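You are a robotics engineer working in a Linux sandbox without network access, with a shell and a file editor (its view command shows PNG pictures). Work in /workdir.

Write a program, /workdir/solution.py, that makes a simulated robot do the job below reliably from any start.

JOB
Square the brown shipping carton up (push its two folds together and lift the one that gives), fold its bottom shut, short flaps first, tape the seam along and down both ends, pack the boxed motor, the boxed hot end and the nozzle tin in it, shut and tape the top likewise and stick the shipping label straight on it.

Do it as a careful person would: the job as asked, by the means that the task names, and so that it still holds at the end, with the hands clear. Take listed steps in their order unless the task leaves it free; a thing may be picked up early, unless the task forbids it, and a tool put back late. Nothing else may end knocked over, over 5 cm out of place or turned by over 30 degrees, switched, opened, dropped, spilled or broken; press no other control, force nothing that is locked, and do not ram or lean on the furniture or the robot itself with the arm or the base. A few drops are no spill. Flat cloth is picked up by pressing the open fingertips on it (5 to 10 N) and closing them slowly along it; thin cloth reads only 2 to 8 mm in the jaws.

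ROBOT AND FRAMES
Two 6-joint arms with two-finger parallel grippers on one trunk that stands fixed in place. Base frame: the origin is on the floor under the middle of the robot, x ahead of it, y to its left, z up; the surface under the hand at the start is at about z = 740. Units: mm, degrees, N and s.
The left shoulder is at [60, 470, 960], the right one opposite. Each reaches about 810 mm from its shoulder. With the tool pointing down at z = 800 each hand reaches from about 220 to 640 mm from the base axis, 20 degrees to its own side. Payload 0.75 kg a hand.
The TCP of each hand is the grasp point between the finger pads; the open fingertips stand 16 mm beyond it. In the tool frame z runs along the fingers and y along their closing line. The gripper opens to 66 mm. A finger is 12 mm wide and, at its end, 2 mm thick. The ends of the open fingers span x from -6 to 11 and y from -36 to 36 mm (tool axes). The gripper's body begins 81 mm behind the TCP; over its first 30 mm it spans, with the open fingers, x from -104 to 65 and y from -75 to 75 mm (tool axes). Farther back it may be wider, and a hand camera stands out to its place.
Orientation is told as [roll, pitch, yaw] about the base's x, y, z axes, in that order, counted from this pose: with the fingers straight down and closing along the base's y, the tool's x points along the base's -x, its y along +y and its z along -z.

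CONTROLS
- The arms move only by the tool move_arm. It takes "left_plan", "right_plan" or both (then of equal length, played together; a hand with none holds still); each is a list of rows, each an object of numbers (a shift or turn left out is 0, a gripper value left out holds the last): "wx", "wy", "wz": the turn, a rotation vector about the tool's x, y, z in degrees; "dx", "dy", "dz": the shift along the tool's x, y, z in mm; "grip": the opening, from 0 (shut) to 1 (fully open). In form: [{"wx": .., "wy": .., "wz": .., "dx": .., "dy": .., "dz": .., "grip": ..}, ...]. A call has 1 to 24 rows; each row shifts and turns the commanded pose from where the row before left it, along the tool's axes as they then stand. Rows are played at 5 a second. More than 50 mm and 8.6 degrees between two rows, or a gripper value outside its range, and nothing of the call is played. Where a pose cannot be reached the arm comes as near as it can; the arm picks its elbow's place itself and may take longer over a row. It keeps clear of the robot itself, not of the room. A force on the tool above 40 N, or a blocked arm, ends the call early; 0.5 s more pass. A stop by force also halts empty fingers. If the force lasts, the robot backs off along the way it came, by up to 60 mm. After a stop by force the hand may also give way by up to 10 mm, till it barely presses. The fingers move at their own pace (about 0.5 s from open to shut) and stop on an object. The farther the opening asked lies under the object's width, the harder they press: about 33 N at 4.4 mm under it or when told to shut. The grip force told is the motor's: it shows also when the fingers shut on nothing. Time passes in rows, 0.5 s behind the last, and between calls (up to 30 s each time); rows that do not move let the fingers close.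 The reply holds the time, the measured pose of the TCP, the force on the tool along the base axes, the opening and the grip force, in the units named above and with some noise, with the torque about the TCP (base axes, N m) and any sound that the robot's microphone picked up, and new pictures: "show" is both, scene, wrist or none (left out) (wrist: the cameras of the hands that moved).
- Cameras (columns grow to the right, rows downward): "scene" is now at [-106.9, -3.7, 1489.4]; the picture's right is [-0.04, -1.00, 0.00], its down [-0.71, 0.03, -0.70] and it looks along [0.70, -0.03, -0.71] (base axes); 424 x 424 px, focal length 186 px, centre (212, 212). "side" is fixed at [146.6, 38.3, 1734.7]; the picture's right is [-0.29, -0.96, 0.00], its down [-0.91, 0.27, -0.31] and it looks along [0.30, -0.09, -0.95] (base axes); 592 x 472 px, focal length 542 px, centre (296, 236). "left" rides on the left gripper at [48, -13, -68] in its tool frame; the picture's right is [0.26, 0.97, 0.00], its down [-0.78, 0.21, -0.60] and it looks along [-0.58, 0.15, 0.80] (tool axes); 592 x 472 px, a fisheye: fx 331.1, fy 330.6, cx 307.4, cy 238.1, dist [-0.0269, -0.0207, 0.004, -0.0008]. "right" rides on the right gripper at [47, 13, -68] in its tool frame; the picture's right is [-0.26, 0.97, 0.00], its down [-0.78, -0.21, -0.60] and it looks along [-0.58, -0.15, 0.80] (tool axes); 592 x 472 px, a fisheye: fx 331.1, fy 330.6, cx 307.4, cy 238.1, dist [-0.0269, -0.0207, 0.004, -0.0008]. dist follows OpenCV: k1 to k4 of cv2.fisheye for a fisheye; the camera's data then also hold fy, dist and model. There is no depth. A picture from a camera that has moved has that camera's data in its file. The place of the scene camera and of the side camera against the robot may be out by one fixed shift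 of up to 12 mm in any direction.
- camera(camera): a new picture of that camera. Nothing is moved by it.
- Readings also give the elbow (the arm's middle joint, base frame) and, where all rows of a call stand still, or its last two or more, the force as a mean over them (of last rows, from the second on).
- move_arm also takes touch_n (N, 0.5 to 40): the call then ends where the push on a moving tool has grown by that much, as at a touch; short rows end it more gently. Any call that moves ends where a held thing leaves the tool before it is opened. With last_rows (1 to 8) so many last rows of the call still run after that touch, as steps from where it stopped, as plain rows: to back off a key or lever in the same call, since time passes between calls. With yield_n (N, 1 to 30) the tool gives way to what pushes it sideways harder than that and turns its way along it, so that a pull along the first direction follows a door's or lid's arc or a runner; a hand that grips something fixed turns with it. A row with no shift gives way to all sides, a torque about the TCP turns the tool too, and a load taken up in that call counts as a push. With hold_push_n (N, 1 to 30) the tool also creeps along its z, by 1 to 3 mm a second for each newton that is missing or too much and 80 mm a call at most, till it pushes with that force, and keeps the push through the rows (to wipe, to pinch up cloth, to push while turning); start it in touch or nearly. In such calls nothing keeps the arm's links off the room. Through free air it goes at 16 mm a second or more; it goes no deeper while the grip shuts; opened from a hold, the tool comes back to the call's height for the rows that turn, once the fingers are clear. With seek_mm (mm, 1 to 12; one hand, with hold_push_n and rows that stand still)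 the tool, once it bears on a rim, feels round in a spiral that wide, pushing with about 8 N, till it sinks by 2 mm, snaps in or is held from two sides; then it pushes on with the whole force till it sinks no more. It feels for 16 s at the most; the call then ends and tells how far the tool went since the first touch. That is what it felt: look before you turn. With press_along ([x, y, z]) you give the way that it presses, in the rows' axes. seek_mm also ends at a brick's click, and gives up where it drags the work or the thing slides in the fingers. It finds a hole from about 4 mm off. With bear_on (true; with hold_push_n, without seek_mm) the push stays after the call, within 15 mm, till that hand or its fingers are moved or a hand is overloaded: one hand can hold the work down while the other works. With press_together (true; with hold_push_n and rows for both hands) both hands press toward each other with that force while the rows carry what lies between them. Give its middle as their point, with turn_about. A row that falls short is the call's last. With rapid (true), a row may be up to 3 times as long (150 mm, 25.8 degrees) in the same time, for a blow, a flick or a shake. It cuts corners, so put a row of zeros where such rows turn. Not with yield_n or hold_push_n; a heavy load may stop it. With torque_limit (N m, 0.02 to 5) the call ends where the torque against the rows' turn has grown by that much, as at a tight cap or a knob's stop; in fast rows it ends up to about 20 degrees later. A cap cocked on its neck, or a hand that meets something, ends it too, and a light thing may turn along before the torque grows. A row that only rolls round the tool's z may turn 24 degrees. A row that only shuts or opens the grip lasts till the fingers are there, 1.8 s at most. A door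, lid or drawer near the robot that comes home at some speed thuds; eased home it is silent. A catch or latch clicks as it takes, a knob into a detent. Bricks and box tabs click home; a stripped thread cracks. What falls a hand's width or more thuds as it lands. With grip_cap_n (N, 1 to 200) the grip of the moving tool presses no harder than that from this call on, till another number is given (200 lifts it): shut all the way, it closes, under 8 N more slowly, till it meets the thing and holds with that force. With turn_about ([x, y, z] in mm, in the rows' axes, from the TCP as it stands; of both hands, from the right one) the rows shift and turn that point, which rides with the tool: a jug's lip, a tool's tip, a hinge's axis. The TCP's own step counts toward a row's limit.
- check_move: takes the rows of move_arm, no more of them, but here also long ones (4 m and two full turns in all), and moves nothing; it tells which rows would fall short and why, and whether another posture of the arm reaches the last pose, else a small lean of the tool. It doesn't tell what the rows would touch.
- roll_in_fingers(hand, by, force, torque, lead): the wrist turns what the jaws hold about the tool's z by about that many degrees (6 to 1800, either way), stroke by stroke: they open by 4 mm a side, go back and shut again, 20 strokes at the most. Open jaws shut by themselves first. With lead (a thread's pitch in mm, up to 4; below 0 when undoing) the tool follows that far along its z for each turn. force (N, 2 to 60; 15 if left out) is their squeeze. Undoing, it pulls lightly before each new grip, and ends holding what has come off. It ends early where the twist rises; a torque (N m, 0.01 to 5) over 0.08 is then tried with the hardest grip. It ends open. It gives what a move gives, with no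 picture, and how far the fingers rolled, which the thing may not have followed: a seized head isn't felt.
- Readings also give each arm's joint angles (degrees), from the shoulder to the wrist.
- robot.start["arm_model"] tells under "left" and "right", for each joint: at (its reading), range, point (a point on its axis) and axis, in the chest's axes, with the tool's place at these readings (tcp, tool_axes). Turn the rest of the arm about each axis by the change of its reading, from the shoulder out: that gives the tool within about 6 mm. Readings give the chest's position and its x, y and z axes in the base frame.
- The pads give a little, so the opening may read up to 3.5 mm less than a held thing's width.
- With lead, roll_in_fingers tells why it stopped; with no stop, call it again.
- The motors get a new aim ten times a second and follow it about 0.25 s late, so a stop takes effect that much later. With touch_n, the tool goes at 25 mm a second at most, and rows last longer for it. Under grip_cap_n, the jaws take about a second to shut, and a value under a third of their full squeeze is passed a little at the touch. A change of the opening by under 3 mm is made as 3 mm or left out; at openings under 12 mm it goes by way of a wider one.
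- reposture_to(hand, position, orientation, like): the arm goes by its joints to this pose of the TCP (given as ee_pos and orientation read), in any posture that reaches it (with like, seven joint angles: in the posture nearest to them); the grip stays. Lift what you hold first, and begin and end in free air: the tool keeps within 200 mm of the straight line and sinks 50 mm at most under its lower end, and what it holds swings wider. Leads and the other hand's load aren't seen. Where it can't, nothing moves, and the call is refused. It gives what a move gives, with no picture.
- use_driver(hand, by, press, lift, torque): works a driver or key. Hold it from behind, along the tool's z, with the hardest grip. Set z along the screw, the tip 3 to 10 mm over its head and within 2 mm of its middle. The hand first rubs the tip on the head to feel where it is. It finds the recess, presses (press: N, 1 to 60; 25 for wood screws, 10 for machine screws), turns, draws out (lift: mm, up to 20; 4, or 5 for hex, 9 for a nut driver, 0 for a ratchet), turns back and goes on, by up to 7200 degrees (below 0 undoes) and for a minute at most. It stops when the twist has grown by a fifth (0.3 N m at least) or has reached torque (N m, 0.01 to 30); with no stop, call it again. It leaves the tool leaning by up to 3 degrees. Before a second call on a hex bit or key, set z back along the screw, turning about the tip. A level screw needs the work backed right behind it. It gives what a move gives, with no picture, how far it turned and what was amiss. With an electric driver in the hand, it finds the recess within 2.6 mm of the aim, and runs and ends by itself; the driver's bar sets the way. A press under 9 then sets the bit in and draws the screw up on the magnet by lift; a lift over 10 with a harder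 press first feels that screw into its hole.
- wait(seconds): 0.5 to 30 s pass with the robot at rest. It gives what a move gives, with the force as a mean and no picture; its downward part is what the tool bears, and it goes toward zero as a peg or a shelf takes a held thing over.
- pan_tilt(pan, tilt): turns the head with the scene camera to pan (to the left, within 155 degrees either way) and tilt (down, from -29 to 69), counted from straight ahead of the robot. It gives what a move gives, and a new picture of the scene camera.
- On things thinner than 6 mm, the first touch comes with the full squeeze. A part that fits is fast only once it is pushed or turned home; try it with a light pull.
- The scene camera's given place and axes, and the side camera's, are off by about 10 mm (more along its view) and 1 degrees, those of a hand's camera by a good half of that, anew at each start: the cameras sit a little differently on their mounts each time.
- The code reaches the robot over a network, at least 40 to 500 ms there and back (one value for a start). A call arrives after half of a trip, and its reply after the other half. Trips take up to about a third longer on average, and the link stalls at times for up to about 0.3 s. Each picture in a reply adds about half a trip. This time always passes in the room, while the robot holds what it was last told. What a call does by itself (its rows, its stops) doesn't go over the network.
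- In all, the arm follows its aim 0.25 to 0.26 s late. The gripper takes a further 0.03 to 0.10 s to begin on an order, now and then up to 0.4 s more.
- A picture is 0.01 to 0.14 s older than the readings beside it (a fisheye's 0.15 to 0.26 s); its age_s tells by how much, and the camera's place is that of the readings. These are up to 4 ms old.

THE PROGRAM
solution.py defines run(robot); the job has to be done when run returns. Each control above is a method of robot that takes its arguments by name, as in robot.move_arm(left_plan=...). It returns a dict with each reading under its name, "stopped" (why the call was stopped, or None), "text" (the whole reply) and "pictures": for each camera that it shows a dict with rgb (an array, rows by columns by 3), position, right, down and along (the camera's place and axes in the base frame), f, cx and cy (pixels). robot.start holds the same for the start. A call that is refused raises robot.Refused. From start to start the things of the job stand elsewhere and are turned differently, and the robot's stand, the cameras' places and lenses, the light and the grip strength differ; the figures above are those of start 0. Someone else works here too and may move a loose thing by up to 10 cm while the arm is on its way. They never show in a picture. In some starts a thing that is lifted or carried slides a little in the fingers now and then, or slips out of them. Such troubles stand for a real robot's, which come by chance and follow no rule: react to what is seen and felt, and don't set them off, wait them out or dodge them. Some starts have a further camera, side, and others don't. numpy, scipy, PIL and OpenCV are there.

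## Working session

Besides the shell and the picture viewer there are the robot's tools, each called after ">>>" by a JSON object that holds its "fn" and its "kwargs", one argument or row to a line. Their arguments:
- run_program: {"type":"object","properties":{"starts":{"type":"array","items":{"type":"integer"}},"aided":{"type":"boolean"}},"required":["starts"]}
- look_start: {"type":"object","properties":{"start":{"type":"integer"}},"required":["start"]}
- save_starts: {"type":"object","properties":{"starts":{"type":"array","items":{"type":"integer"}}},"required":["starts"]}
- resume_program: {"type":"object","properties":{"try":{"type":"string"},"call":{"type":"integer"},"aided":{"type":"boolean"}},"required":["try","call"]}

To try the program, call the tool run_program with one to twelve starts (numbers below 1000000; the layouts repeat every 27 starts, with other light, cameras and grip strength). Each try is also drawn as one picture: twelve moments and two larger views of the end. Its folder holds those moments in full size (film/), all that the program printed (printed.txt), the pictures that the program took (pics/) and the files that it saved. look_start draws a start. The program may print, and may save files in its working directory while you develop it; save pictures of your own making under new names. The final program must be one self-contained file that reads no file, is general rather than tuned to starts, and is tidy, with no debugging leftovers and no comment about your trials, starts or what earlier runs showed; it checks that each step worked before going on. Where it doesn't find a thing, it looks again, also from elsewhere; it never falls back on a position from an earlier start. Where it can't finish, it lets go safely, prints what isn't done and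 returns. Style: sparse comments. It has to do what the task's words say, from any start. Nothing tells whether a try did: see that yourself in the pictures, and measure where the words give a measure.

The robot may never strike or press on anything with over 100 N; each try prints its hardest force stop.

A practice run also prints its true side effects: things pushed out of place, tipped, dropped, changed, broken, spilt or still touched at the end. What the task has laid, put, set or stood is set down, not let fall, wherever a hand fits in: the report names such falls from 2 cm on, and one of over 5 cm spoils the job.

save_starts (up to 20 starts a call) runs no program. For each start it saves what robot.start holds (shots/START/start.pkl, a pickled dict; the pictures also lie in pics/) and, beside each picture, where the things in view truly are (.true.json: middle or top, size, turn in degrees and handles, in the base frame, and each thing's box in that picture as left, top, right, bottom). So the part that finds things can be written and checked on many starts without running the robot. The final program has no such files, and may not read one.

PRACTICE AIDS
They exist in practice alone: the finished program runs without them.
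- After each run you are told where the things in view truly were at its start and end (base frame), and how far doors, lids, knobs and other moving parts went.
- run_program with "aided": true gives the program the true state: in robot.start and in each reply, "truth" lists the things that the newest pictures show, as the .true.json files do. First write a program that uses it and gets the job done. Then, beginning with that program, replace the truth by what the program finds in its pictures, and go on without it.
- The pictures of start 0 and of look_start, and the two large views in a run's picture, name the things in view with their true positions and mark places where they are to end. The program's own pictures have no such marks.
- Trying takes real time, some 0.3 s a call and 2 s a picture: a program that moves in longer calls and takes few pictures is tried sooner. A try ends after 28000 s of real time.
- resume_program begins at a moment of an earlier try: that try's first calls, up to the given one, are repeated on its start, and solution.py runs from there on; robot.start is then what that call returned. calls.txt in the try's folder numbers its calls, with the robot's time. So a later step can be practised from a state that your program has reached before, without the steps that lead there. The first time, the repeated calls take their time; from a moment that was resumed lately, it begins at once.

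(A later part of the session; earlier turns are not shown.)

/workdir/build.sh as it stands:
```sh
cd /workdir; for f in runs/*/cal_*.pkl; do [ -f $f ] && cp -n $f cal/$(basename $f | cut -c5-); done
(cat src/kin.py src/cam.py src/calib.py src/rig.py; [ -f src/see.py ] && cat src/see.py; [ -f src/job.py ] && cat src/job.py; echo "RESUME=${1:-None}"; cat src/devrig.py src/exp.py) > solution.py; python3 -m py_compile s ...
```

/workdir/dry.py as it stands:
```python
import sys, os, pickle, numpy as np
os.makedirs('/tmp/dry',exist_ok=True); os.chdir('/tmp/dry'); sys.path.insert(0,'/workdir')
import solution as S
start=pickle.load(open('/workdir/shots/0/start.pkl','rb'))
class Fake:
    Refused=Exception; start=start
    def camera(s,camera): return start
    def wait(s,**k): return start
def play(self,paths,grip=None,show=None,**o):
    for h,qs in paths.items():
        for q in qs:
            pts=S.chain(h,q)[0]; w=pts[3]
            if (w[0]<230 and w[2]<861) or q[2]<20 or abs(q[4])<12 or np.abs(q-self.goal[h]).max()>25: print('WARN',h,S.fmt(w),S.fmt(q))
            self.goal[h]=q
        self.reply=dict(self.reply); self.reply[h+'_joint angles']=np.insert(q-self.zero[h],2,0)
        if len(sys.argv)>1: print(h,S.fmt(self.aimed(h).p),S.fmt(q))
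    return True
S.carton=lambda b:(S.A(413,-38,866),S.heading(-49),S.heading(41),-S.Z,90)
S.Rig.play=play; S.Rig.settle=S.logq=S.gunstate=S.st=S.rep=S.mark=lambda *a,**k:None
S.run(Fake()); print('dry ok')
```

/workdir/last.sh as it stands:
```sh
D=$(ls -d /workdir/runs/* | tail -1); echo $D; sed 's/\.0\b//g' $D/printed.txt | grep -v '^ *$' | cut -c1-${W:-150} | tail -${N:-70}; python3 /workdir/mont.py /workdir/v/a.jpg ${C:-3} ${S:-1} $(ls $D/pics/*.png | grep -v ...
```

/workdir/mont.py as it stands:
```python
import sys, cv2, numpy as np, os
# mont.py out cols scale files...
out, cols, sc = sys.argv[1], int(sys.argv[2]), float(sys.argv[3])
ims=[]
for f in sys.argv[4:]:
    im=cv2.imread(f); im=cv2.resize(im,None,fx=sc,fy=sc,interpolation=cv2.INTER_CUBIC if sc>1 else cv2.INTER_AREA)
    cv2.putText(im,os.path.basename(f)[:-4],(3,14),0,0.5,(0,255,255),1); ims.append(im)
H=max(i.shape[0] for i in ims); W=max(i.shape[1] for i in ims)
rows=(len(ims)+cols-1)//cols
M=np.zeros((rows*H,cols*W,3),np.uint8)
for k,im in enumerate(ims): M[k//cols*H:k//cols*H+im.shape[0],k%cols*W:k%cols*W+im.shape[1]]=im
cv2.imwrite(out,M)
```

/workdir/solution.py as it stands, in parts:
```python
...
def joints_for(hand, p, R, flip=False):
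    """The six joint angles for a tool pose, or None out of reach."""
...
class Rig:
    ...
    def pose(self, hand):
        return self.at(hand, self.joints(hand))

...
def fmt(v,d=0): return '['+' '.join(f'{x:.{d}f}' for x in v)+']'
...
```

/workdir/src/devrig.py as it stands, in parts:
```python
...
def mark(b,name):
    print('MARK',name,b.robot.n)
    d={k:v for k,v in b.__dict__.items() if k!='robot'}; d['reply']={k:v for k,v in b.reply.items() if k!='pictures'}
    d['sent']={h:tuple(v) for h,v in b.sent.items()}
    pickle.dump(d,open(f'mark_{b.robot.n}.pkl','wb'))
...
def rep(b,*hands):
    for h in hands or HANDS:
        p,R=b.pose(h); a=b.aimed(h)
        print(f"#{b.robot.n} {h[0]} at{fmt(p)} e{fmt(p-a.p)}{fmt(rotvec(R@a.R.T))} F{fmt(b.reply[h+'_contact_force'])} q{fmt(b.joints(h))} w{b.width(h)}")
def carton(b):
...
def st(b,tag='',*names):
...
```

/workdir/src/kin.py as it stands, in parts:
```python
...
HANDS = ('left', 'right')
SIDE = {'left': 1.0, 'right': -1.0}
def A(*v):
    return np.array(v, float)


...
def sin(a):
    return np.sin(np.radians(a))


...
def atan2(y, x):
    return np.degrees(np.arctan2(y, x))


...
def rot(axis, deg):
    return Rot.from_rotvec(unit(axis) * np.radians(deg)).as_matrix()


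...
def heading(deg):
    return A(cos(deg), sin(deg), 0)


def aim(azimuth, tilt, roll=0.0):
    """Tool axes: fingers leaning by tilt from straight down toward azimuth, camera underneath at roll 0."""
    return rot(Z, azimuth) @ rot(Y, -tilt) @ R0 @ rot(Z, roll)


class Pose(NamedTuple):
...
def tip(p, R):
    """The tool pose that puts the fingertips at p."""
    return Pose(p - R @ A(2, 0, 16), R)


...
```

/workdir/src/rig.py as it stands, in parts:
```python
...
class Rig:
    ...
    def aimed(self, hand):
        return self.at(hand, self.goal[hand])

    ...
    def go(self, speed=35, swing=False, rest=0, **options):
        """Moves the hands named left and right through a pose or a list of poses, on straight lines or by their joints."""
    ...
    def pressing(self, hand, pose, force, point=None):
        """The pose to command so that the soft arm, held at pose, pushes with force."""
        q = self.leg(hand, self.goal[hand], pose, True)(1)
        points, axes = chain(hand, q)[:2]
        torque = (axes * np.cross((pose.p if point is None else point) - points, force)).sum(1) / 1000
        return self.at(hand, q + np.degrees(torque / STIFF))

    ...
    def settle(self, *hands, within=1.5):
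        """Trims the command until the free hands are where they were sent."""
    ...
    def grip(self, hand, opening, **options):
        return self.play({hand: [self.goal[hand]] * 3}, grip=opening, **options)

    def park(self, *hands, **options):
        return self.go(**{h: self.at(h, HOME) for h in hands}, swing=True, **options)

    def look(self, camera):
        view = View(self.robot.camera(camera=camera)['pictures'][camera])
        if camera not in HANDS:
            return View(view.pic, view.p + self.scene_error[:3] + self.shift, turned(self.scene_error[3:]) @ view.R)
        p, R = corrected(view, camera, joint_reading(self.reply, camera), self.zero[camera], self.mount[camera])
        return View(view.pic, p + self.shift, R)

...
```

>>> {"fn": "resume_program", "kwargs": {
  "try": "068_start0",
  "call": 253,
  "aided": true
}}

```text
start 0: the program ran to its end; ended at 553 s after 20 calls; force stops 0; side effects: ct label is still touched; carton front bottom is still touched; picture: runs/069_start0/film.png
truly, at the start (base frame, mm): brown shipping carton middle [442.0, 99.0, 742.0], turned -83.0 degrees; boxed motor middle [524.0, 314.0, 775.0], turned -95.0 degrees; brown shipping carton inside top [398.0, 94.0, 818.0], turned -83.0 degrees; boxed hot end middle [433.0, 330.0, 769.0], turned -104.0 degrees; nozzle tin middle [344.0, 342.0, 766.0], turned -100.0 degrees; shipping label middle [396.0, -428.0, 829.0], turned -93.0 degrees; brown shipping carton back bottom flap middle [373.0, -61.0, 751.0], turned to 0.0 degrees (shut 90.0, open 0.0); brown shipping carton back wall middle [461.0, -50.0, 751.0], turned to 178.0 degrees (shut 90.0, open 0.0); brown shipping carton front bottom flap middle [354.0, 88.0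, 742.0], turned to 0.0 degrees (shut 90.0, open 0.0); brown shipping carton left bottom flap middle [354.0, 123.0, 748.0], turned to 0.0 degrees (shut 90.0, open 0.0); brown shipping carton back top flap middle [550.0, -38.0, 751.0], turned to 0.0 degrees (shut 90.0, open 0.0); red tape gun middle [466.0, -283.0, 783.0], turned -1.0 degrees; order board middle [435.0, 330.0, 747.0], turned -100.0 degrees; brown shipping carton left wall middle [438.0, 134.0, 748.0], turned to 2.0 degrees (shut 90.0, open 0.0); brown shipping carton front top flap middle [531.0, 110.0, 742.0], turned to 0.0 degrees (shut 90.0, open 0.0); brown shipping carton left top flap middle [522.0, 145.0, 748.0], turned to 0.0 degrees (shut 90.0, open 0.0)
truly, at the end (base frame, mm): brown shipping carton middle [354.0, -86.0, 866.0], turned -49.0 degrees; boxed motor middle [524.0, 314.0, 775.0], turned -95.0 degrees; brown shipping carton inside top [412.0, -36.0, 911.0], turned -49.0 degrees; boxed hot end middle [433.0, 330.0, 769.0], turned -104.0 degrees; nozzle tin middle [344.0, 342.0, 766.0], turned -100.0 degrees; shipping label middle [404.0, -67.0, 927.0], turned -140.0 degrees; brown shipping carton front bottom flap middle [383.0, -61.0, 917.0], turned to 90.3 degrees (shut 90.0, open 0.0); brown shipping carton left bottom flap middle [365.0, 17.0, 913.0], turned to 90.0 degrees (shut 90.0, open 0.0); brown shipping carton left wall middle [342.0, 47.0, 866.0], turned to 87.4 degrees (shut 90.0, open 0.0); brown shipping carton back bottom flap middle [446.0, -15.0, 917.0], turned to 90.3 degrees (shut 90.0, open 0.0); brown shipping carton right bottom flap middle [464.0, -93.0, 913.0], turned to 90.0 degrees (shut 90.0, open 0.0); brown shipping carton back wall middle [475.0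, 9.0, 866.0], turned to 92.6 degrees (shut 90.0, open 0.0); brown shipping carton front top flap middle [355.0, -85.0, 778.0], turned to 1.6 degrees (shut 90.0, open 0.0); brown shipping carton left top flap middle [341.0, 47.0, 782.0], turned to -0.7 degrees (shut 90.0, open 0.0); brown shipping carton back top flap middle [474.0, 9.0, 778.0], turned to 0.5 degrees (shut 90.0, open 0.0); red tape gun middle [470.0, -284.0, 783.0], turned -2.0 degrees
truly, parts that move: brown shipping carton back bottom flap turns from 90 (shut) to 0 (open) degrees: 0 at the start, 0 to 90.3 on the way, 90.3 at the end; brown shipping carton back wall turns from 90 (shut) to 0 (open) degrees: 178 at the start, 92.5 to 178 on the way, 92.6 at the end; brown shipping carton front bottom flap turns from 90 (shut) to 0 (open) degrees: 0 at the start, 0 to 90.3 on the way, 90.3 at the end; brown shipping carton left bottom flap turns from 90 (shut) to 0 (open) degrees: 0 at the start, 0 to 90 on the way, 90 at the end; brown shipping carton back top flap turns from 90 (shut) to 0 (open) degrees: 0 at the start, 0 to 0.5 on the way, 0.5 at the end; brown shipping carton left wall turns from 90 (shut) to 0 (open) degrees: 2 at the start, 2 to 87.5 on the way, 87.4 at the end; brown shipping carton front top flap turns from 90 (shut) to 0 (open) degrees: 0 at the start, 0 to 1.9 on the way, 1.6 at the end; brown shipping carton left top flap turns from 90 (shut) to 0 (open) degrees: 0 at the start, -0.7 to 0 on the way, -0.7 at the end
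#255 r at[342 -455 830] e[1 1 -0][0 -0 -0] F[2 -3 3] q[-41 36 146 88 80 -92] w22.9
 T  fb=90 ft=2 lb=90 rb=90 a=87 c[414 -38 866] l-49/0 hz-1.00 |  label [396 -428 829] y-93.0 t0
#256 r at[342 -454 831] e[1 1 1][-0 -1 0] F[2 -3 3] q[-41 36 146 88 81 -93] w0.3
 T  fb=90 ft=2 lb=90 rb=90 a=87 c[414 -38 866] l-49/0 hz-1.00 |  label [396 -428 832] y-93.0 t0
#258 r at[327 -453 835] e[-0 1 -0][-0 -0 0] F[3 -2 -8] q[-44 34 149 85 80 -93] w0.0
 T  fb=90 ft=2 rb=90 a=87 c[414 -38 866] l-49/0 hz-1.00 |  label [380 -428 834] y-93.0 t1
#259 r at[315 -454 881] e[-1 -0 1][-0 -0 0] F[4 -2 -7] q[-46 21 153 81 81 -84] w0.0
 T  fb=90 ft=2 rb=90 a=87 c[414 -38 866] l-49/0 hz-1.00 |  label [365 -432 858] y-91.0 t29
MARK label 261
 T  bb=90 fb=90 ft=2 lb=90 rb=90 a=87 c[414 -38 866] l-49/-0 hz-1.00 |  label [396 -67 953] y-138.0 t29
MARK over 268
#269 r at[335 -39 951] e[1 -2 1][-0 0 0] F[1 2 3] q[79 29 103 -94 71 -139] w0.0
 T 30 bb=90 fb=90 ft=2 lb=90 rb=90 a=87 c[414 -38 866] l-49/-0 hz-1.00 |  label [402 -68 935] y-139.0 t17
#270 r at[336 -39 941] e[2 -2 1][-0 -0 -0] F[0 2 2] q[79 30 104 -94 71 -137] w0.0
 T 20 bb=90 fb=90 ft=2 lb=90 rb=90 a=87 c[414 -38 866] l-49/-0 hz-1.00 |  label [403 -68 930] y-140.0 t13
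#271 r at[336 -39 933] e[2 -1 3][-0 -0 -0] F[0 0 5] q[79 32 104 -95 71 -136] w0.0
 T 10 bb=90 fb=90 ft=2 lb=90 rb=90 a=87 c[415 -38 866] l-49/-0 hz-1.00 |  label [404 -67 927] y-140.0 t8
MARK end 273
```

```bash
cd /workdir && N=0 C=3 P=6 S=0.9 sh last.sh
```

```text
/workdir/runs/069_start0
```

View /workdir/v/a.jpg

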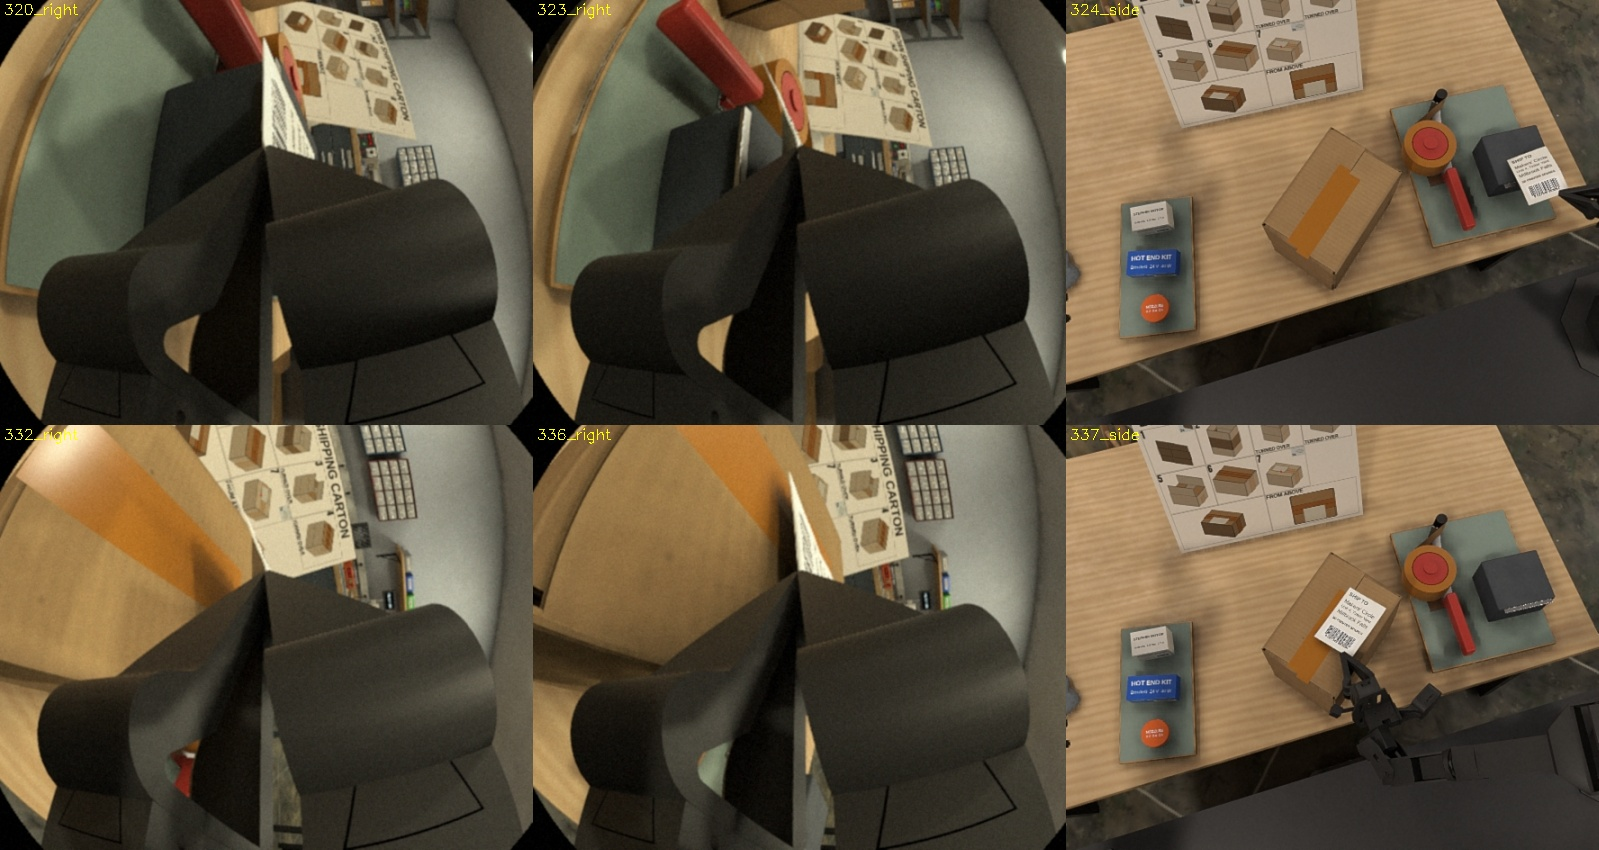

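```bash
cd /workdir
cp src/exp.py src/exp_label.py; cat > src/exp.py <<'E'
def exp(b):
    N='shipping label'
    c,l,w,h,a=carton(b); az=atan2(l[1],l[0]); l=heading(az); w=np.cross(Z,l); c[2]=919.5
    P=A(404,-67,919.5); k=tip(P+35*l,aim(az-15,30))
    b.go(left=k+60*Z,swing=True,grip=.5); b.go(left=[k+10*Z,b.pressing('left',k,-10*Z)],speed=8); rep(b); st(b,'',N)
    r=b.aimed('right'); b.go(right=r+4*Z,grip=.12,rest=3); rep(b,'right'); st(b,'',N); b.go(right=r+4*Z-50*r.R[:,2],speed=8); st(b,'',N); b.look('right')
    b.go(left=k+60*Z,right=b.aimed('right')+80*Z); b.park(*HANDS,grip=1); b.look('side'); st(b,'',N)
    mark(b,'labelled')
    for z0,z1,off in ((850,818.5,0),(818.5,809.5,20)):
        c,l,w,h,a=carton(b); az=atan2(l[1],l[0]); l=heading(az); w=np.cross(Z,l); c=c+16*h; c[2]=z0
        def grasp(hand,c,phi,gap=0,f=0):
            k=-SIDE[hand]; P=c+k*(114+gap)*l
            return b.pressing(hand,tip(P,rot(l,phi)@aim(az+90+90*k,48)),-k*f*l,P)
        def both(*a,**o): b.go(**{h:[grasp(h,*x) for x in a] for h in HANDS},**o)
        both((c+130*Z,-45,35),swing=True); both((c,-45,25)); b.settle(*HANDS); both((c,-45,0,0),(c,-45,0,6),speed=8); rep(b); st(b)
        e=A(430,0,z1)
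        both((c+60*Z,-45,0,6),speed=12); st(b); both(*[(c+(e-c)*t+(60+30*t)*Z,-45+90*t,0,6) for t in (.25,.5,.75,1)],speed=15); rep(b); b.look('scene'); st(b)
        both((e,45,0,6),speed=10); st(b); both((e,45,25),speed=10); both((e+150*Z,45,35)); b.look('scene'); st(b,'',N)
E
sh build.sh "('069_start0',273)"; python3 dry.py 1
```

```text
Traceback (most recent call last):
  File "/workdir/dry.py", line 20, in <module>
    S.run(Fake()); print('dry ok')
    ~~~~~^^^^^^^^
  File "/workdir/solution.py", line 553, in run
    try: exp(b)
         ~~~^^^
  File "/workdir/solution.py", line 559, in exp
    b.go(left=k+60*Z,swing=True,grip=.5); b.go(left=[k+10*Z,b.pressing('left',k,-10*Z)],speed=8); rep(b); st(b,'',N)
    ~~~~^^^^^^^^^^^^^^^^^^^^^^^^^^^^^^^^
  File "/workdir/solution.py", line 371, in go
    legs = {h: self.leg(h, paths[h][-1], pose, swing) for h, pose in zip(routes, poses)}
               ~~~~~~~~^^^^^^^^^^^^^^^^^^^^^^^^^^^^^^
  File "/workdir/solution.py", line 391, in leg
    q1 = reach(pose)
  File "/workdir/solution.py", line 387, in reach
    raise Trouble(f'the {hand} hand cannot reach {target.p.round()}')
solution.Trouble: the left hand cannot reach [424. -88. 994.]
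```

```bash
cd /workdir && sed -i 's/tip(P+35\*l,aim(az-15,30))/tip(P+25*l,aim(az-15,42))/' src/exp.py; sh build.sh "('069_start0',273)"; python3 dry.py 1 2>&1 | paste - - | head -20
```

```text
left [416 -78 993] [55 35 59 9 44 -13]	left [411 -71 906] [55 39 68 10 36 -15]
right [334 -37 935] [79 31 103 -94 71 -136]	right [285 -42 943] [86 29 106 -90 76 -136]
left [416 -78 993] [55 35 59 9 44 -13]	right [285 -42 1023] [86 19 103 -87 76 -149]
left [313 402 1055] [15 -25 115 -0 80 10]	right [313 -402 1055] [15 -25 115 0 80 10]
Traceback (most recent call last):	  File "/workdir/dry.py", line 20, in <module>
  File "/workdir/solution.py", line 553, in run	    try: exp(b)
         ~~~^^^	  File "/workdir/solution.py", line 569, in exp
  File "/workdir/solution.py", line 568, in both	    def both(*a,**o): b.go(**{h:[grasp(h,*x) for x in a] for h in HANDS},**o)
                                 ~~~~~^^^^^^	  File "/workdir/solution.py", line 567, in grasp
  File "/workdir/solution.py", line 399, in pressing	    q = self.leg(hand, self.goal[hand], pose, True)(1)
        ~~~~~~~~^^^^^^^^^^^^^^^^^^^^^^^^^^^^^^^^^^^	  File "/workdir/solution.py", line 391, in leg
```

```bash
cd /workdir; cat > t17.py <<'E'
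from solution import *
for az in (-45,-70,-90):
  l=heading(az)
  for lean in (48,):
    for hand in HANDS:
        k=-SIDE[hand]
        print(az,hand[0],' '.join(fmt(q) if (q:=joints_for(hand,*tip(A(420,-30 if az>-50 else 0,880)+k*114*l,rot(l,phi)@aim(az+90+90*k,lean)))) is not None else 'None' for phi in (-45,-20,10,45,70)))
E
python3 t17.py
```

```text
-45 l [44 19 124 122 35 -92] [53 15 122 137 10 -117] [65 16 118 -87 22 93] [76 26 111 -87 52 76] [80 36 106 -93 71 66]
-45 r None None [23 58 41 47 94 -118] [20 44 76 68 70 -168] [18 45 86 89 71 155]
-70 l [26 28 107 78 61 -75] [32 19 115 77 41 -89] [42 12 124 104 14 -130] [56 15 131 -148 31 107] [62 25 133 -142 58 91]
-70 r [24 73 19 58 114 -53] [25 49 59 49 88 -86] [25 34 86 57 60 -119] [27 27 109 96 43 178] [27 31 117 127 55 131]
-90 l [23 43 79 61 83 -69] [26 31 93 59 63 -88] [30 21 110 72 38 -120] [37 18 126 143 30 150] [41 25 132 170 54 109]
-90 r [23 43 79 61 83 -69] [26 31 93 59 63 -88] [30 21 110 72 38 -120] [37 18 126 143 30 150] [41 25 132 170 54 109]
```

```bash
cd /workdir
cat src/exp_stand.py; for r in 040 045 050; do echo "--- $r"; sed -n '/^def st(b/,$p' runs/${r}_start0/solution.py | sed -n '/print(.* T/,$p' | tail -n +2; done
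```

```text
def blade(p,R,k=1,w=66): return Pose(p-R@A(2.5,(w/2+3)*k,16),R)
def run(robot):
    b=dev(robot); b.look('scene')
    yaw=-89; u=heading(yaw); v=heading(yaw+90); c=A(527,88,740)
    def sp(s,o,d,z,t=57,w=66):
        az=yaw+90+o
        zz=heading(az)*sin(t)-Z*cos(t); return blade(c+s*u+(d-126)*v+z*Z,frame(zz,heading(az-90)),1,w)
    b.go(left=[sp(0,-31,-20,10),sp(-150,-10,-20,25,45)]); b.go(right=b.aimed('right')+25*v,speed=10); c=c+25*v
    b.go(left=[sp(-135,-10,20,15,45,0),sp(-128,-10,20,2,45,0)],grip=0,speed=10); st(b); rep(b)
    sh=lambda a: 150*(1-cos(min(a,110)))
    def arc(a,t=90,dz=0): return sp(15+150*cos(a)+sh(a),-6,18,dz+1+150*sin(a),t,3)
    for a,t in ((20,78),(40,86),(60,90),(80,90),(100,90),(110,90)):
        b.go(right=[arc(x,t,-3) for x in (a-10,a)],left=[sp(-128+sh(x),-10-x/5,20,2,45,0) for x in (a-10,a)],speed=12); st(b,a)
    rep(b); b.look('scene')
    b.go(left=[sp(40,-30,-20,25,45,0),sp(-200,-5,-20,150,45,0)]); mark(b,'free')
    for a,t in ((125,90),(140,90)):
        b.go(right=[arc(x,t,-3) for x in (a-10,a)],speed=12); st(b,a)
    rep(b,'right')
    for a,t in ((120,90),(100,90),(80,90)):
        b.go(right=[arc(x,t,5) for x in (a+10,a)],speed=12); st(b,a)
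    mark(b,'bent')
    P=b.aimed('right'); P0=Pose(A(420,-80,990),P.R); b.go(right=P0,speed=20); st(b,'up')
    ax=-P.R[:,0]
    b.go(right=[Pose(A(420,-80,990+40*min(k/45,1)),rot(ax,k)@P.R) for k in (22,45,68,90)],speed=20); st(b,'hang')
    b.go(right=Pose(A(450,-80,988),b.aimed('right').R),speed=10); b.look('scene'); st(b,'stand'); rep(b); mark(b,'stand')
--- 040
def blade(p,R): return Pose(p-R@A(2.5,36,16),R)
def bp(b):
    p,R=b.pose('right'); return p+R@A(2.5,36,16)
def flat(b):
    T = truth(b); yaw = T['c inside']['yaw']
    u = heading(yaw); v = heading(yaw+90)
    c = A(*T['c inside']['top']) + 44.5*v; c[2]=740
    return c,u,v,yaw
def run(robot):
    b=dev(robot); b.look('scene'); b.shift=A(0,0,-5.7)
    c,u,v,yaw=flat(b)
    def press(c,yaw,z):
        u=heading(yaw); return dict(left=tip(c-98*u+(7+z)*Z,aim(yaw,8)),right=tip(c+200*u+(12+1.5*z)*Z,aim(yaw+180,15)))
    b.go(**press(c,yaw,70),swing=True); b.go(**press(c,yaw,10)); b.go(**press(c,yaw,-3),speed=8); rep(b)
    b.go(**press(A(510,75,740),-90,-3),speed=12); rep(b); st(b); mark(b,'dragged')
    c,u,v,yaw=flat(b)
    b.go(**press(c,yaw,15)); b.go(left=press(c,yaw,10)['left'],right=press(c,yaw,80)['right'])
    E=c+122*u-126*v
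    def sp(d,z,t=57): 
        zz=v*sin(t)-Z*cos(t); return blade(E+d*v+z*Z,frame(zz,u))
    b.go(right=sp(-15,70,45),swing=True); b.go(right=sp(-15,10)); rep(b,'right')
    for t in ((-12,1),(0,1),(8,1),(14,4),(20,9,60),(24,16,64)):
        b.go(right=sp(*t),speed=6); print(fmt(bp(b)-E,1),end=''); st(b,t)
    rep(b,'right'); b.look('right'); mark(b,'hooked')
    b.go(left=press(c+18*v,yaw,-6)['left'],speed=8)
    for t in ((30,16,66),(45,14,66),(65,12,66)):
        b.go(right=sp(*t),speed=6); print(fmt(bp(b)-E,1),end=''); st(b,t)
    rep(b); b.look('right'); mark(b,'in')
--- 045
def blade(p,R,k=1,w=66): return Pose(p-R@A(2.5,(w/2+3)*k,16),R)
def bp(b,h='right',k=1):
    p,R=b.pose(h); return p+R@A(2.5,(b.width(h)/2+3)*k,16)
def flat(b):
    T = truth(b); yaw = T['c inside']['yaw']
    u = heading(yaw); v = heading(yaw+90)
    c = A(*T['c inside']['top']) + 44.5*v; c[2]=740
    return c,u,v,yaw
def run(robot):
    b=dev(robot); b.look('scene')
    c,u,v,yaw=flat(b)
    b.go(**{h:b.aimed(h)+60*Z for h in HANDS})
    def sp(s,o,d,z,t=57,w=66):
        az=yaw+90+o
        zz=heading(az)*sin(t)-Z*cos(t); return blade(c+s*u+(d-126)*v+z*Z,frame(zz,heading(az-90)),1,w)
    L=lambda *a: sp(0,-25,*a)
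    Rr=lambda s,*a: sp(s,10,*a)
    b.go(left=L(-15,60,45),right=Rr(170,-15,60,45),swing=True); b.go(left=L(-15,10),right=Rr(170,-15,10)); rep(b)
    for t in ((-15,0),(-12,7),(0,7),(8,3),(10,-6)):
        b.go(left=L(*t),speed=6)
    rep(b,'left'); b.look('scene'); st(b); c,u,v,yaw=flat(b)
    def say(t):
        c1,u1,v1,_=flat(b); d=bp(b)-c1; e=bp(b,'left',1)-c1; print(fmt([d@u1,d@v1+126,d[2],e@v1+126,e[2]],1),end=''); st(b,t)
    for t in ((170,-12,2),(170,5,2),(170,7,9),(170,9,20,66)):
        b.go(right=Rr(*t),speed=6); say(t)
    mark(b,'hooked')
    for t in ((140,16,20,68),(175,23,20,68),(140,30,20,68),(175,37,20,68)):
        b.go(right=Rr(*t),speed=15); say(t)
    b.go(right=Rr(175,42,45,75,3),grip=0,speed=8,rest=3); say('pinch'); rep(b)
    mark(b,'pinched'); b.look('scene')
--- 050
def run(robot):
    b=dev(robot)
    l=heading(-96); H=A(394,70,916)
    w=np.cross(Z,l); az=atan2(l[1],l[0])
    def at(f,r=60,off=48): return tip(H+off*w+r*(Z*cos(f)+l*sin(f))-3*(l*cos(f)-Z*sin(f)),aim(az+25,42-f/6,180))
    b.go(left=b.aimed("left")+A(0,100,60)); b.go(left=at(-20)+A(0,80,60),swing=True); b.go(left=at(-20))
    for f in (10,30,50,70,90,110,130):
        b.go(left=[at(f-10),at(f)],speed=8); st(b,f); rep(b,'left')
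    b.look('scene')
    for f in (100,70,40,0):
        b.go(left=[at(f+15),at(f)],speed=10); st(b,f)
    b.look('scene'); b.robot.wait(seconds=10); st(b); mark(b,'leftflap')
```

```bash
cd /workdir && python3 - <<'E'
s=open('src/exp.py').read()
i=s.index("    for z0,z1,off")
s=s[:i]+'''    def grasp(hand,c,az,phi,gap=0,f=0):
        l=heading(az); k=-SIDE[hand]; P=c+k*(114+gap)*l
        return b.pressing(hand,tip(P,rot(l,phi)@aim(az+90+90*k,44)),-k*f*l,P)
    def both(*a,**o): b.go(**{h:[grasp(h,*x) for x in a] for h in HANDS},**o)
    c=c-32*w; c[2]=860
    both((c+100*Z,az,30,30),swing=True); both((c,az,30,25)); b.settle(*HANDS); both((c,az,30,0,0),(c,az,30,0,6),speed=8); rep(b); st(b)
    e=A(480,25,850.5)
    both((c+40*Z,az,30,0,6),speed=12); st(b); both(*[(c+(e-c)*t+(40+20*sin(t*180))*Z,az+(-90-az)*min(1,2*t),30-90*t,0,6) for t in (.25,.5,.75,1)],speed=15); rep(b); b.look('scene'); st(b)
    both((e,-90,-60,0,6),speed=10); st(b); rep(b); both((e,-90,-60,25),speed=10); both((e+100*Z,-90,-40,45)); b.park('left'); b.look('scene'); st(b,'',N)
    mark(b,'lying')
    c,l,w,h,a=carton(b); az=atan2(l[1],l[0]); 
    if az>-60: az=-90; c=A(485,25,0)
    l=heading(az); v=np.cross(Z,l); c[2]=895
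    k=Pose(c-106*v,aim(az+110,88,-90))
    b.go(right=k-50*k.R[:,2]+100*Z,swing=True,grip=.6); b.go(right=k-50*k.R[:,2]); b.settle('right'); b.go(right=k,speed=12); b.grip('right',0); st(b); rep(b,'right')
    e=A(410,-45,740+179.5-20)+77*heading(45)
    b.go(right=[k+25*Z]+[Pose(k.p+(e-k.p)*t+(25+50*sin(180*t))*Z,rot(Z,(-45-az)*t)@rot(l,-90*t)@k.R) for t in (.25,.5,.75,1)],speed=15); st(b)
    b.go(right=b.aimed('right')-25*Z,speed=8); b.look('scene'); st(b); rep(b,'right'); mark(b,'upright')
'''
open('src/exp.py','w').write(s)
E
sh build.sh "('069_start0',273)"; python3 dry.py 1 2>&1 | tail -n +9 | paste - - | head -20
```

```text
left [283 53 971] [78 9 110 -63 47 56]	right [485 -179 971] [17 29 79 53 77 -142]
left [286 49 871] [77 21 115 -80 41 80]	right [482 -175 871] [17 37 86 58 68 -155]
left [309 29 875] [75 24 109 -79 40 76]	right [441 -131 872] [24 35 89 59 66 -155]
left [309 29 915] [75 19 107 -71 42 66]	right [441 -131 912] [24 31 87 57 69 -149]
Traceback (most recent call last):	  File "/workdir/dry.py", line 20, in <module>
  File "/workdir/solution.py", line 553, in run	    try: exp(b)
         ~~~^^^	  File "/workdir/solution.py", line 570, in exp
  File "/workdir/solution.py", line 566, in both	    def both(*a,**o): b.go(**{h:[grasp(h,*x) for x in a] for h in HANDS},**o)
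                                 ~~~~~^^^^^^	  File "/workdir/solution.py", line 565, in grasp
  File "/workdir/solution.py", line 399, in pressing	    q = self.leg(hand, self.goal[hand], pose, True)(1)
        ~~~~~~~~^^^^^^^^^^^^^^^^^^^^^^^^^^^^^^^^^^^	  File "/workdir/solution.py", line 391, in leg
```

```bash
cd /workdir && cat > t17.py <<'E'
from solution import *
def margin(h,pose):
    q=joints_for(h,*pose)
    if q is None: return -99
    w=pose.p-199.7*pose.R[:,2]
    return min(q[2]-45,165-q[2],69-q[1],168-abs(q[3]),q[4]-8,122-q[4],169-abs(q[5]),max(w[0]-230,w[2]-865)/3)
if __name__=='__main__':
  res=[]
  for phi0,yaw,x,lean,roll in itertools.product((10,20,30,45),(-70,-80,-90,-100),(420,450),(42,50),(0,180)):
    m=99; c=A(390,-65,860); e=A(x,20,850)
    for az0 in (-38,-48):
      for t in np.linspace(0,1,7):
        az=az0+(yaw-az0)*t; l=heading(az)
        for hand in HANDS:
            k=-SIDE[hand]
            m=min(m,margin(hand,tip(c+(e-c)*t+k*114*l+(40*Z if 0<t<1 else 0),rot(l,phi0-90*t)@aim(az+90+90*k,lean,roll*(k>0)))))
    res.append((round(m),phi0,yaw,x,lean,roll))
  res.sort(reverse=True); print([r for r in res if r[5]==0][:8],[r for r in res if r[5]][:8])
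E
python3 t17.py
```

```text
[(2, 30, -90, 420, 42, 0), (0, 20, -90, 420, 50, 0), (-2, 20, -100, 420, 50, 0), (-3, 30, -80, 420, 50, 0), (-3, 30, -90, 450, 42, 0), (-3, 30, -100, 420, 50, 0), (-3, 20, -90, 450, 50, 0), (-3, 20, -90, 420, 42, 0)] [(4, 45, -90, 420, 42, 180), (3, 45, -90, 450, 42, 180), (2, 45, -80, 420, 42, 180), (2, 30, -90, 420, 42, 180), (0, 45, -90, 420, 50, 180), (0, 45, -100, 420, 42, 180), (0, 20, -90, 420, 50, 180), (-1, 45, -80, 450, 50, 180)]
```

```bash
cd /workdir && cat > t18.py <<'E'
from t17 import *
for phi0,yaw,x,lean,roll in ((25,-90,420,44,0),(35,-90,430,34,0)):
    c=A(390,-65,860); e=A(x,20,850); az0=-43
    for t in np.linspace(0,1,7):
        az=az0+(yaw-az0)*t; l=heading(az); o=''
        for hand in HANDS:
            k=-SIDE[hand]; P=tip(c+(e-c)*t+k*114*l+(40*Z if 0<t<1 else 0),rot(l,phi0-90*t)@aim(az+90+90*k,lean,roll*(k>0)))
            o+=f'{margin(hand,P):.0f} {fmt(joints_for(hand,*P))}  '
        print(o)
E
python3 t18.py
```

```text
35 [77 27 104 -71 43 77]  21 [20 42 76 52 74 -148]  
12 [66 14 114 -61 20 64]  25 [22 39 70 45 81 -123]  
3 [52 11 118 49 11 -50]  19 [24 43 64 43 86 -104]  
27 [39 16 114 69 35 -74]  14 [25 47 59 44 93 -86]  
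44 [29 25 103 66 59 -72]  10 [25 51 55 49 97 -71]  
32 [23 37 87 63 80 -64]  11 [25 53 56 57 99 -58]  
13 [20 56 66 63 98 -56]  10 [24 59 60 65 97 -51]  
36 [79 33 92 -57 58 58]  9 [22 34 91 57 57 -160]  
30 [69 18 104 -46 38 45]  38 [25 31 83 43 64 -129]  
15 [57 13 110 -8 23 2]  29 [27 35 74 36 73 -108]  
27 [43 15 107 39 35 -48]  19 [28 41 64 35 84 -89]  
45 [32 24 97 49 57 -61]  9 [28 48 54 38 94 -73]  
32 [26 37 80 51 80 -60]  2 [27 54 47 46 101 -58]  
11 [23 58 56 52 101 -55]  1 [26 62 46 55 101 -49]  
```

```bash
cd /workdir && sed -i 's/90\*k,44/90*k,39/; s/e=A(480,25,850.5)/e=A(425,10,850.5)/; s/min(1,2\*t)/t/; s/A(485,25,0)/A(430,10,0)/' src/exp.py; sh build.sh "('069_start0',273)"; python3 dry.py 1 2>&1 | tail -n +17 | paste - - | head -20
```

```text
left [423 113 899] [25 53 59 60 101 -51]	right [422 -93 899] [27 55 55 61 101 -48]
left [423 113 859] [25 57 59 59 99 -54]	right [422 -93 859] [27 59 55 60 99 -52]
left [437 158 857] [20 55 63 57 101 -57]	right [437 -138 857] [22 57 60 58 100 -55]
left [434 178 961] [19 34 74 50 94 -62]	right [434 -158 961] [22 35 71 50 93 -60]
left [313 402 1055] [15 -25 115 0 80 10]	right [277 -7 997] [86 23 109 -105 71 45]
right [277 -7 897] [86 38 109 -110 75 59]	right [324 10 895] [79 41 103 -114 71 57]
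right [324 10 895] [79 41 103 -114 71 57]	Traceback (most recent call last):
  File "/workdir/dry.py", line 20, in <module>	    S.run(Fake()); print('dry ok')
    ~~~~~^^^^^^^^	  File "/workdir/solution.py", line 553, in run
    try: exp(b)	         ~~~^^^
  File "/workdir/solution.py", line 579, in exp	    b.go(right=[k+25*Z]+[Pose(k.p+(e-k.p)*t+(25+50*sin(180*t))*Z,rot(Z,(-45-az)*t)@rot(l,-90*t)@k.R) for t in (.25,.5,.75,1)],speed=15); st(b)
    ~~~~^^^^^^^^^^^^^^^^^^^^^^^^^^^^^^^^^^^^^^^^^^^^^^^^^^^^^^^^^^^^^^^^^^^^^^^^^^^^^^^^^^^^^^^^^^^^^^^^^^^^^^^^^^^^^^^^^^^^^^^^^^^^^^^	  File "/workdir/solution.py", line 374, in go
    marks = [chain(h, leg(t))[2:] for t in np.linspace(0, 1, 5)]	                      ~~~^^^
  File "/workdir/solution.py", line 395, in <lambda>	    return lambda t: reach(Pose(p + (pose.p - p) * t, R @ turned(w * t))) if t else q0
                     ~~~~~^^^^^^^^^^^^^^^^^^^^^^^^^^^^^^^^^^^^^^^^^^^^^^^	  File "/workdir/solution.py", line 387, in reach
    raise Trouble(f'the {hand} hand cannot reach {target.p.round()}')	solution.Trouble: the right hand cannot reach [456.   9. 933.]
```

```bash
cd /workdir && python3 - <<'E'
from solution import *
az=-90; l=heading(az)
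k=Pose(A(324,10,895),aim(az+110,88,-90)); e=A(410,-45,740+179.5-20)+77*heading(45)
for t in np.linspace(0,1,6): print(joints_for('right',k.p+(e-k.p)*t+(25+50*sin(180*t))*Z,rot(Z,(-45-az)*t)@rot(l,-90*t)@k.R))
E
```

```text
[  79.48   37.75  103.44 -113.46   69.8    54.88]
[  71.51   24.2   106.17 -108.9    41.34   46.8 ]
[ 61.45  19.09  98.47 -58.85  17.71  -7.03]
[ 52.39  24.82  80.89   8.21  36.11 -76.44]
[ 46.43  41.75  50.28  17.98  69.73 -86.66]
None
```

```bash
cd /workdir && python3 - <<'E'
s=open('src/exp.py').read()
i=s.index("    k=Pose(c-106*v")
s=s[:i].replace("b.park('left')","b.park('right')")+'''    k=Pose(c-106*v-30*l,aim(az+62,88,90))
    b.go(left=k-50*k.R[:,2]+100*Z,swing=True,grip=.6); b.go(left=k-50*k.R[:,2]); b.settle('left'); b.go(left=k,speed=12); b.grip('left',0); st(b); rep(b,'left')
    e=A(410,-45,740+179.5-20)+77*heading(45)-30*heading(-45)
    b.go(left=[k+25*Z]+[Pose(k.p+(e-k.p)*t+(25+50*sin(180*t))*Z,rot(Z,(-45-az)*t)@rot(l,-90*t)@k.R) for t in (.25,.5,.75,1)],speed=15); st(b)
    b.go(left=b.aimed('left')-25*Z,speed=8); b.look('scene'); st(b); rep(b,'left'); mark(b,'upright')
'''
open('src/exp.py','w').write(s)
E
sh build.sh "('069_start0',273)"; python3 dry.py 1 2>&1 | tail -n +26 | paste - - | head -20
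```

```text
left [280 63 997] [82 13 128 -118 66 55]	left [280 63 897] [82 31 127 -123 75 72]
left [324 40 895] [75 34 120 -129 71 70]	left [324 40 895] [75 34 120 -129 71 70]
left [443 31 925] [49 30 76 0 46 3]	left [443 31 900] [49 31 79 0 42 3]
dry ok	
```

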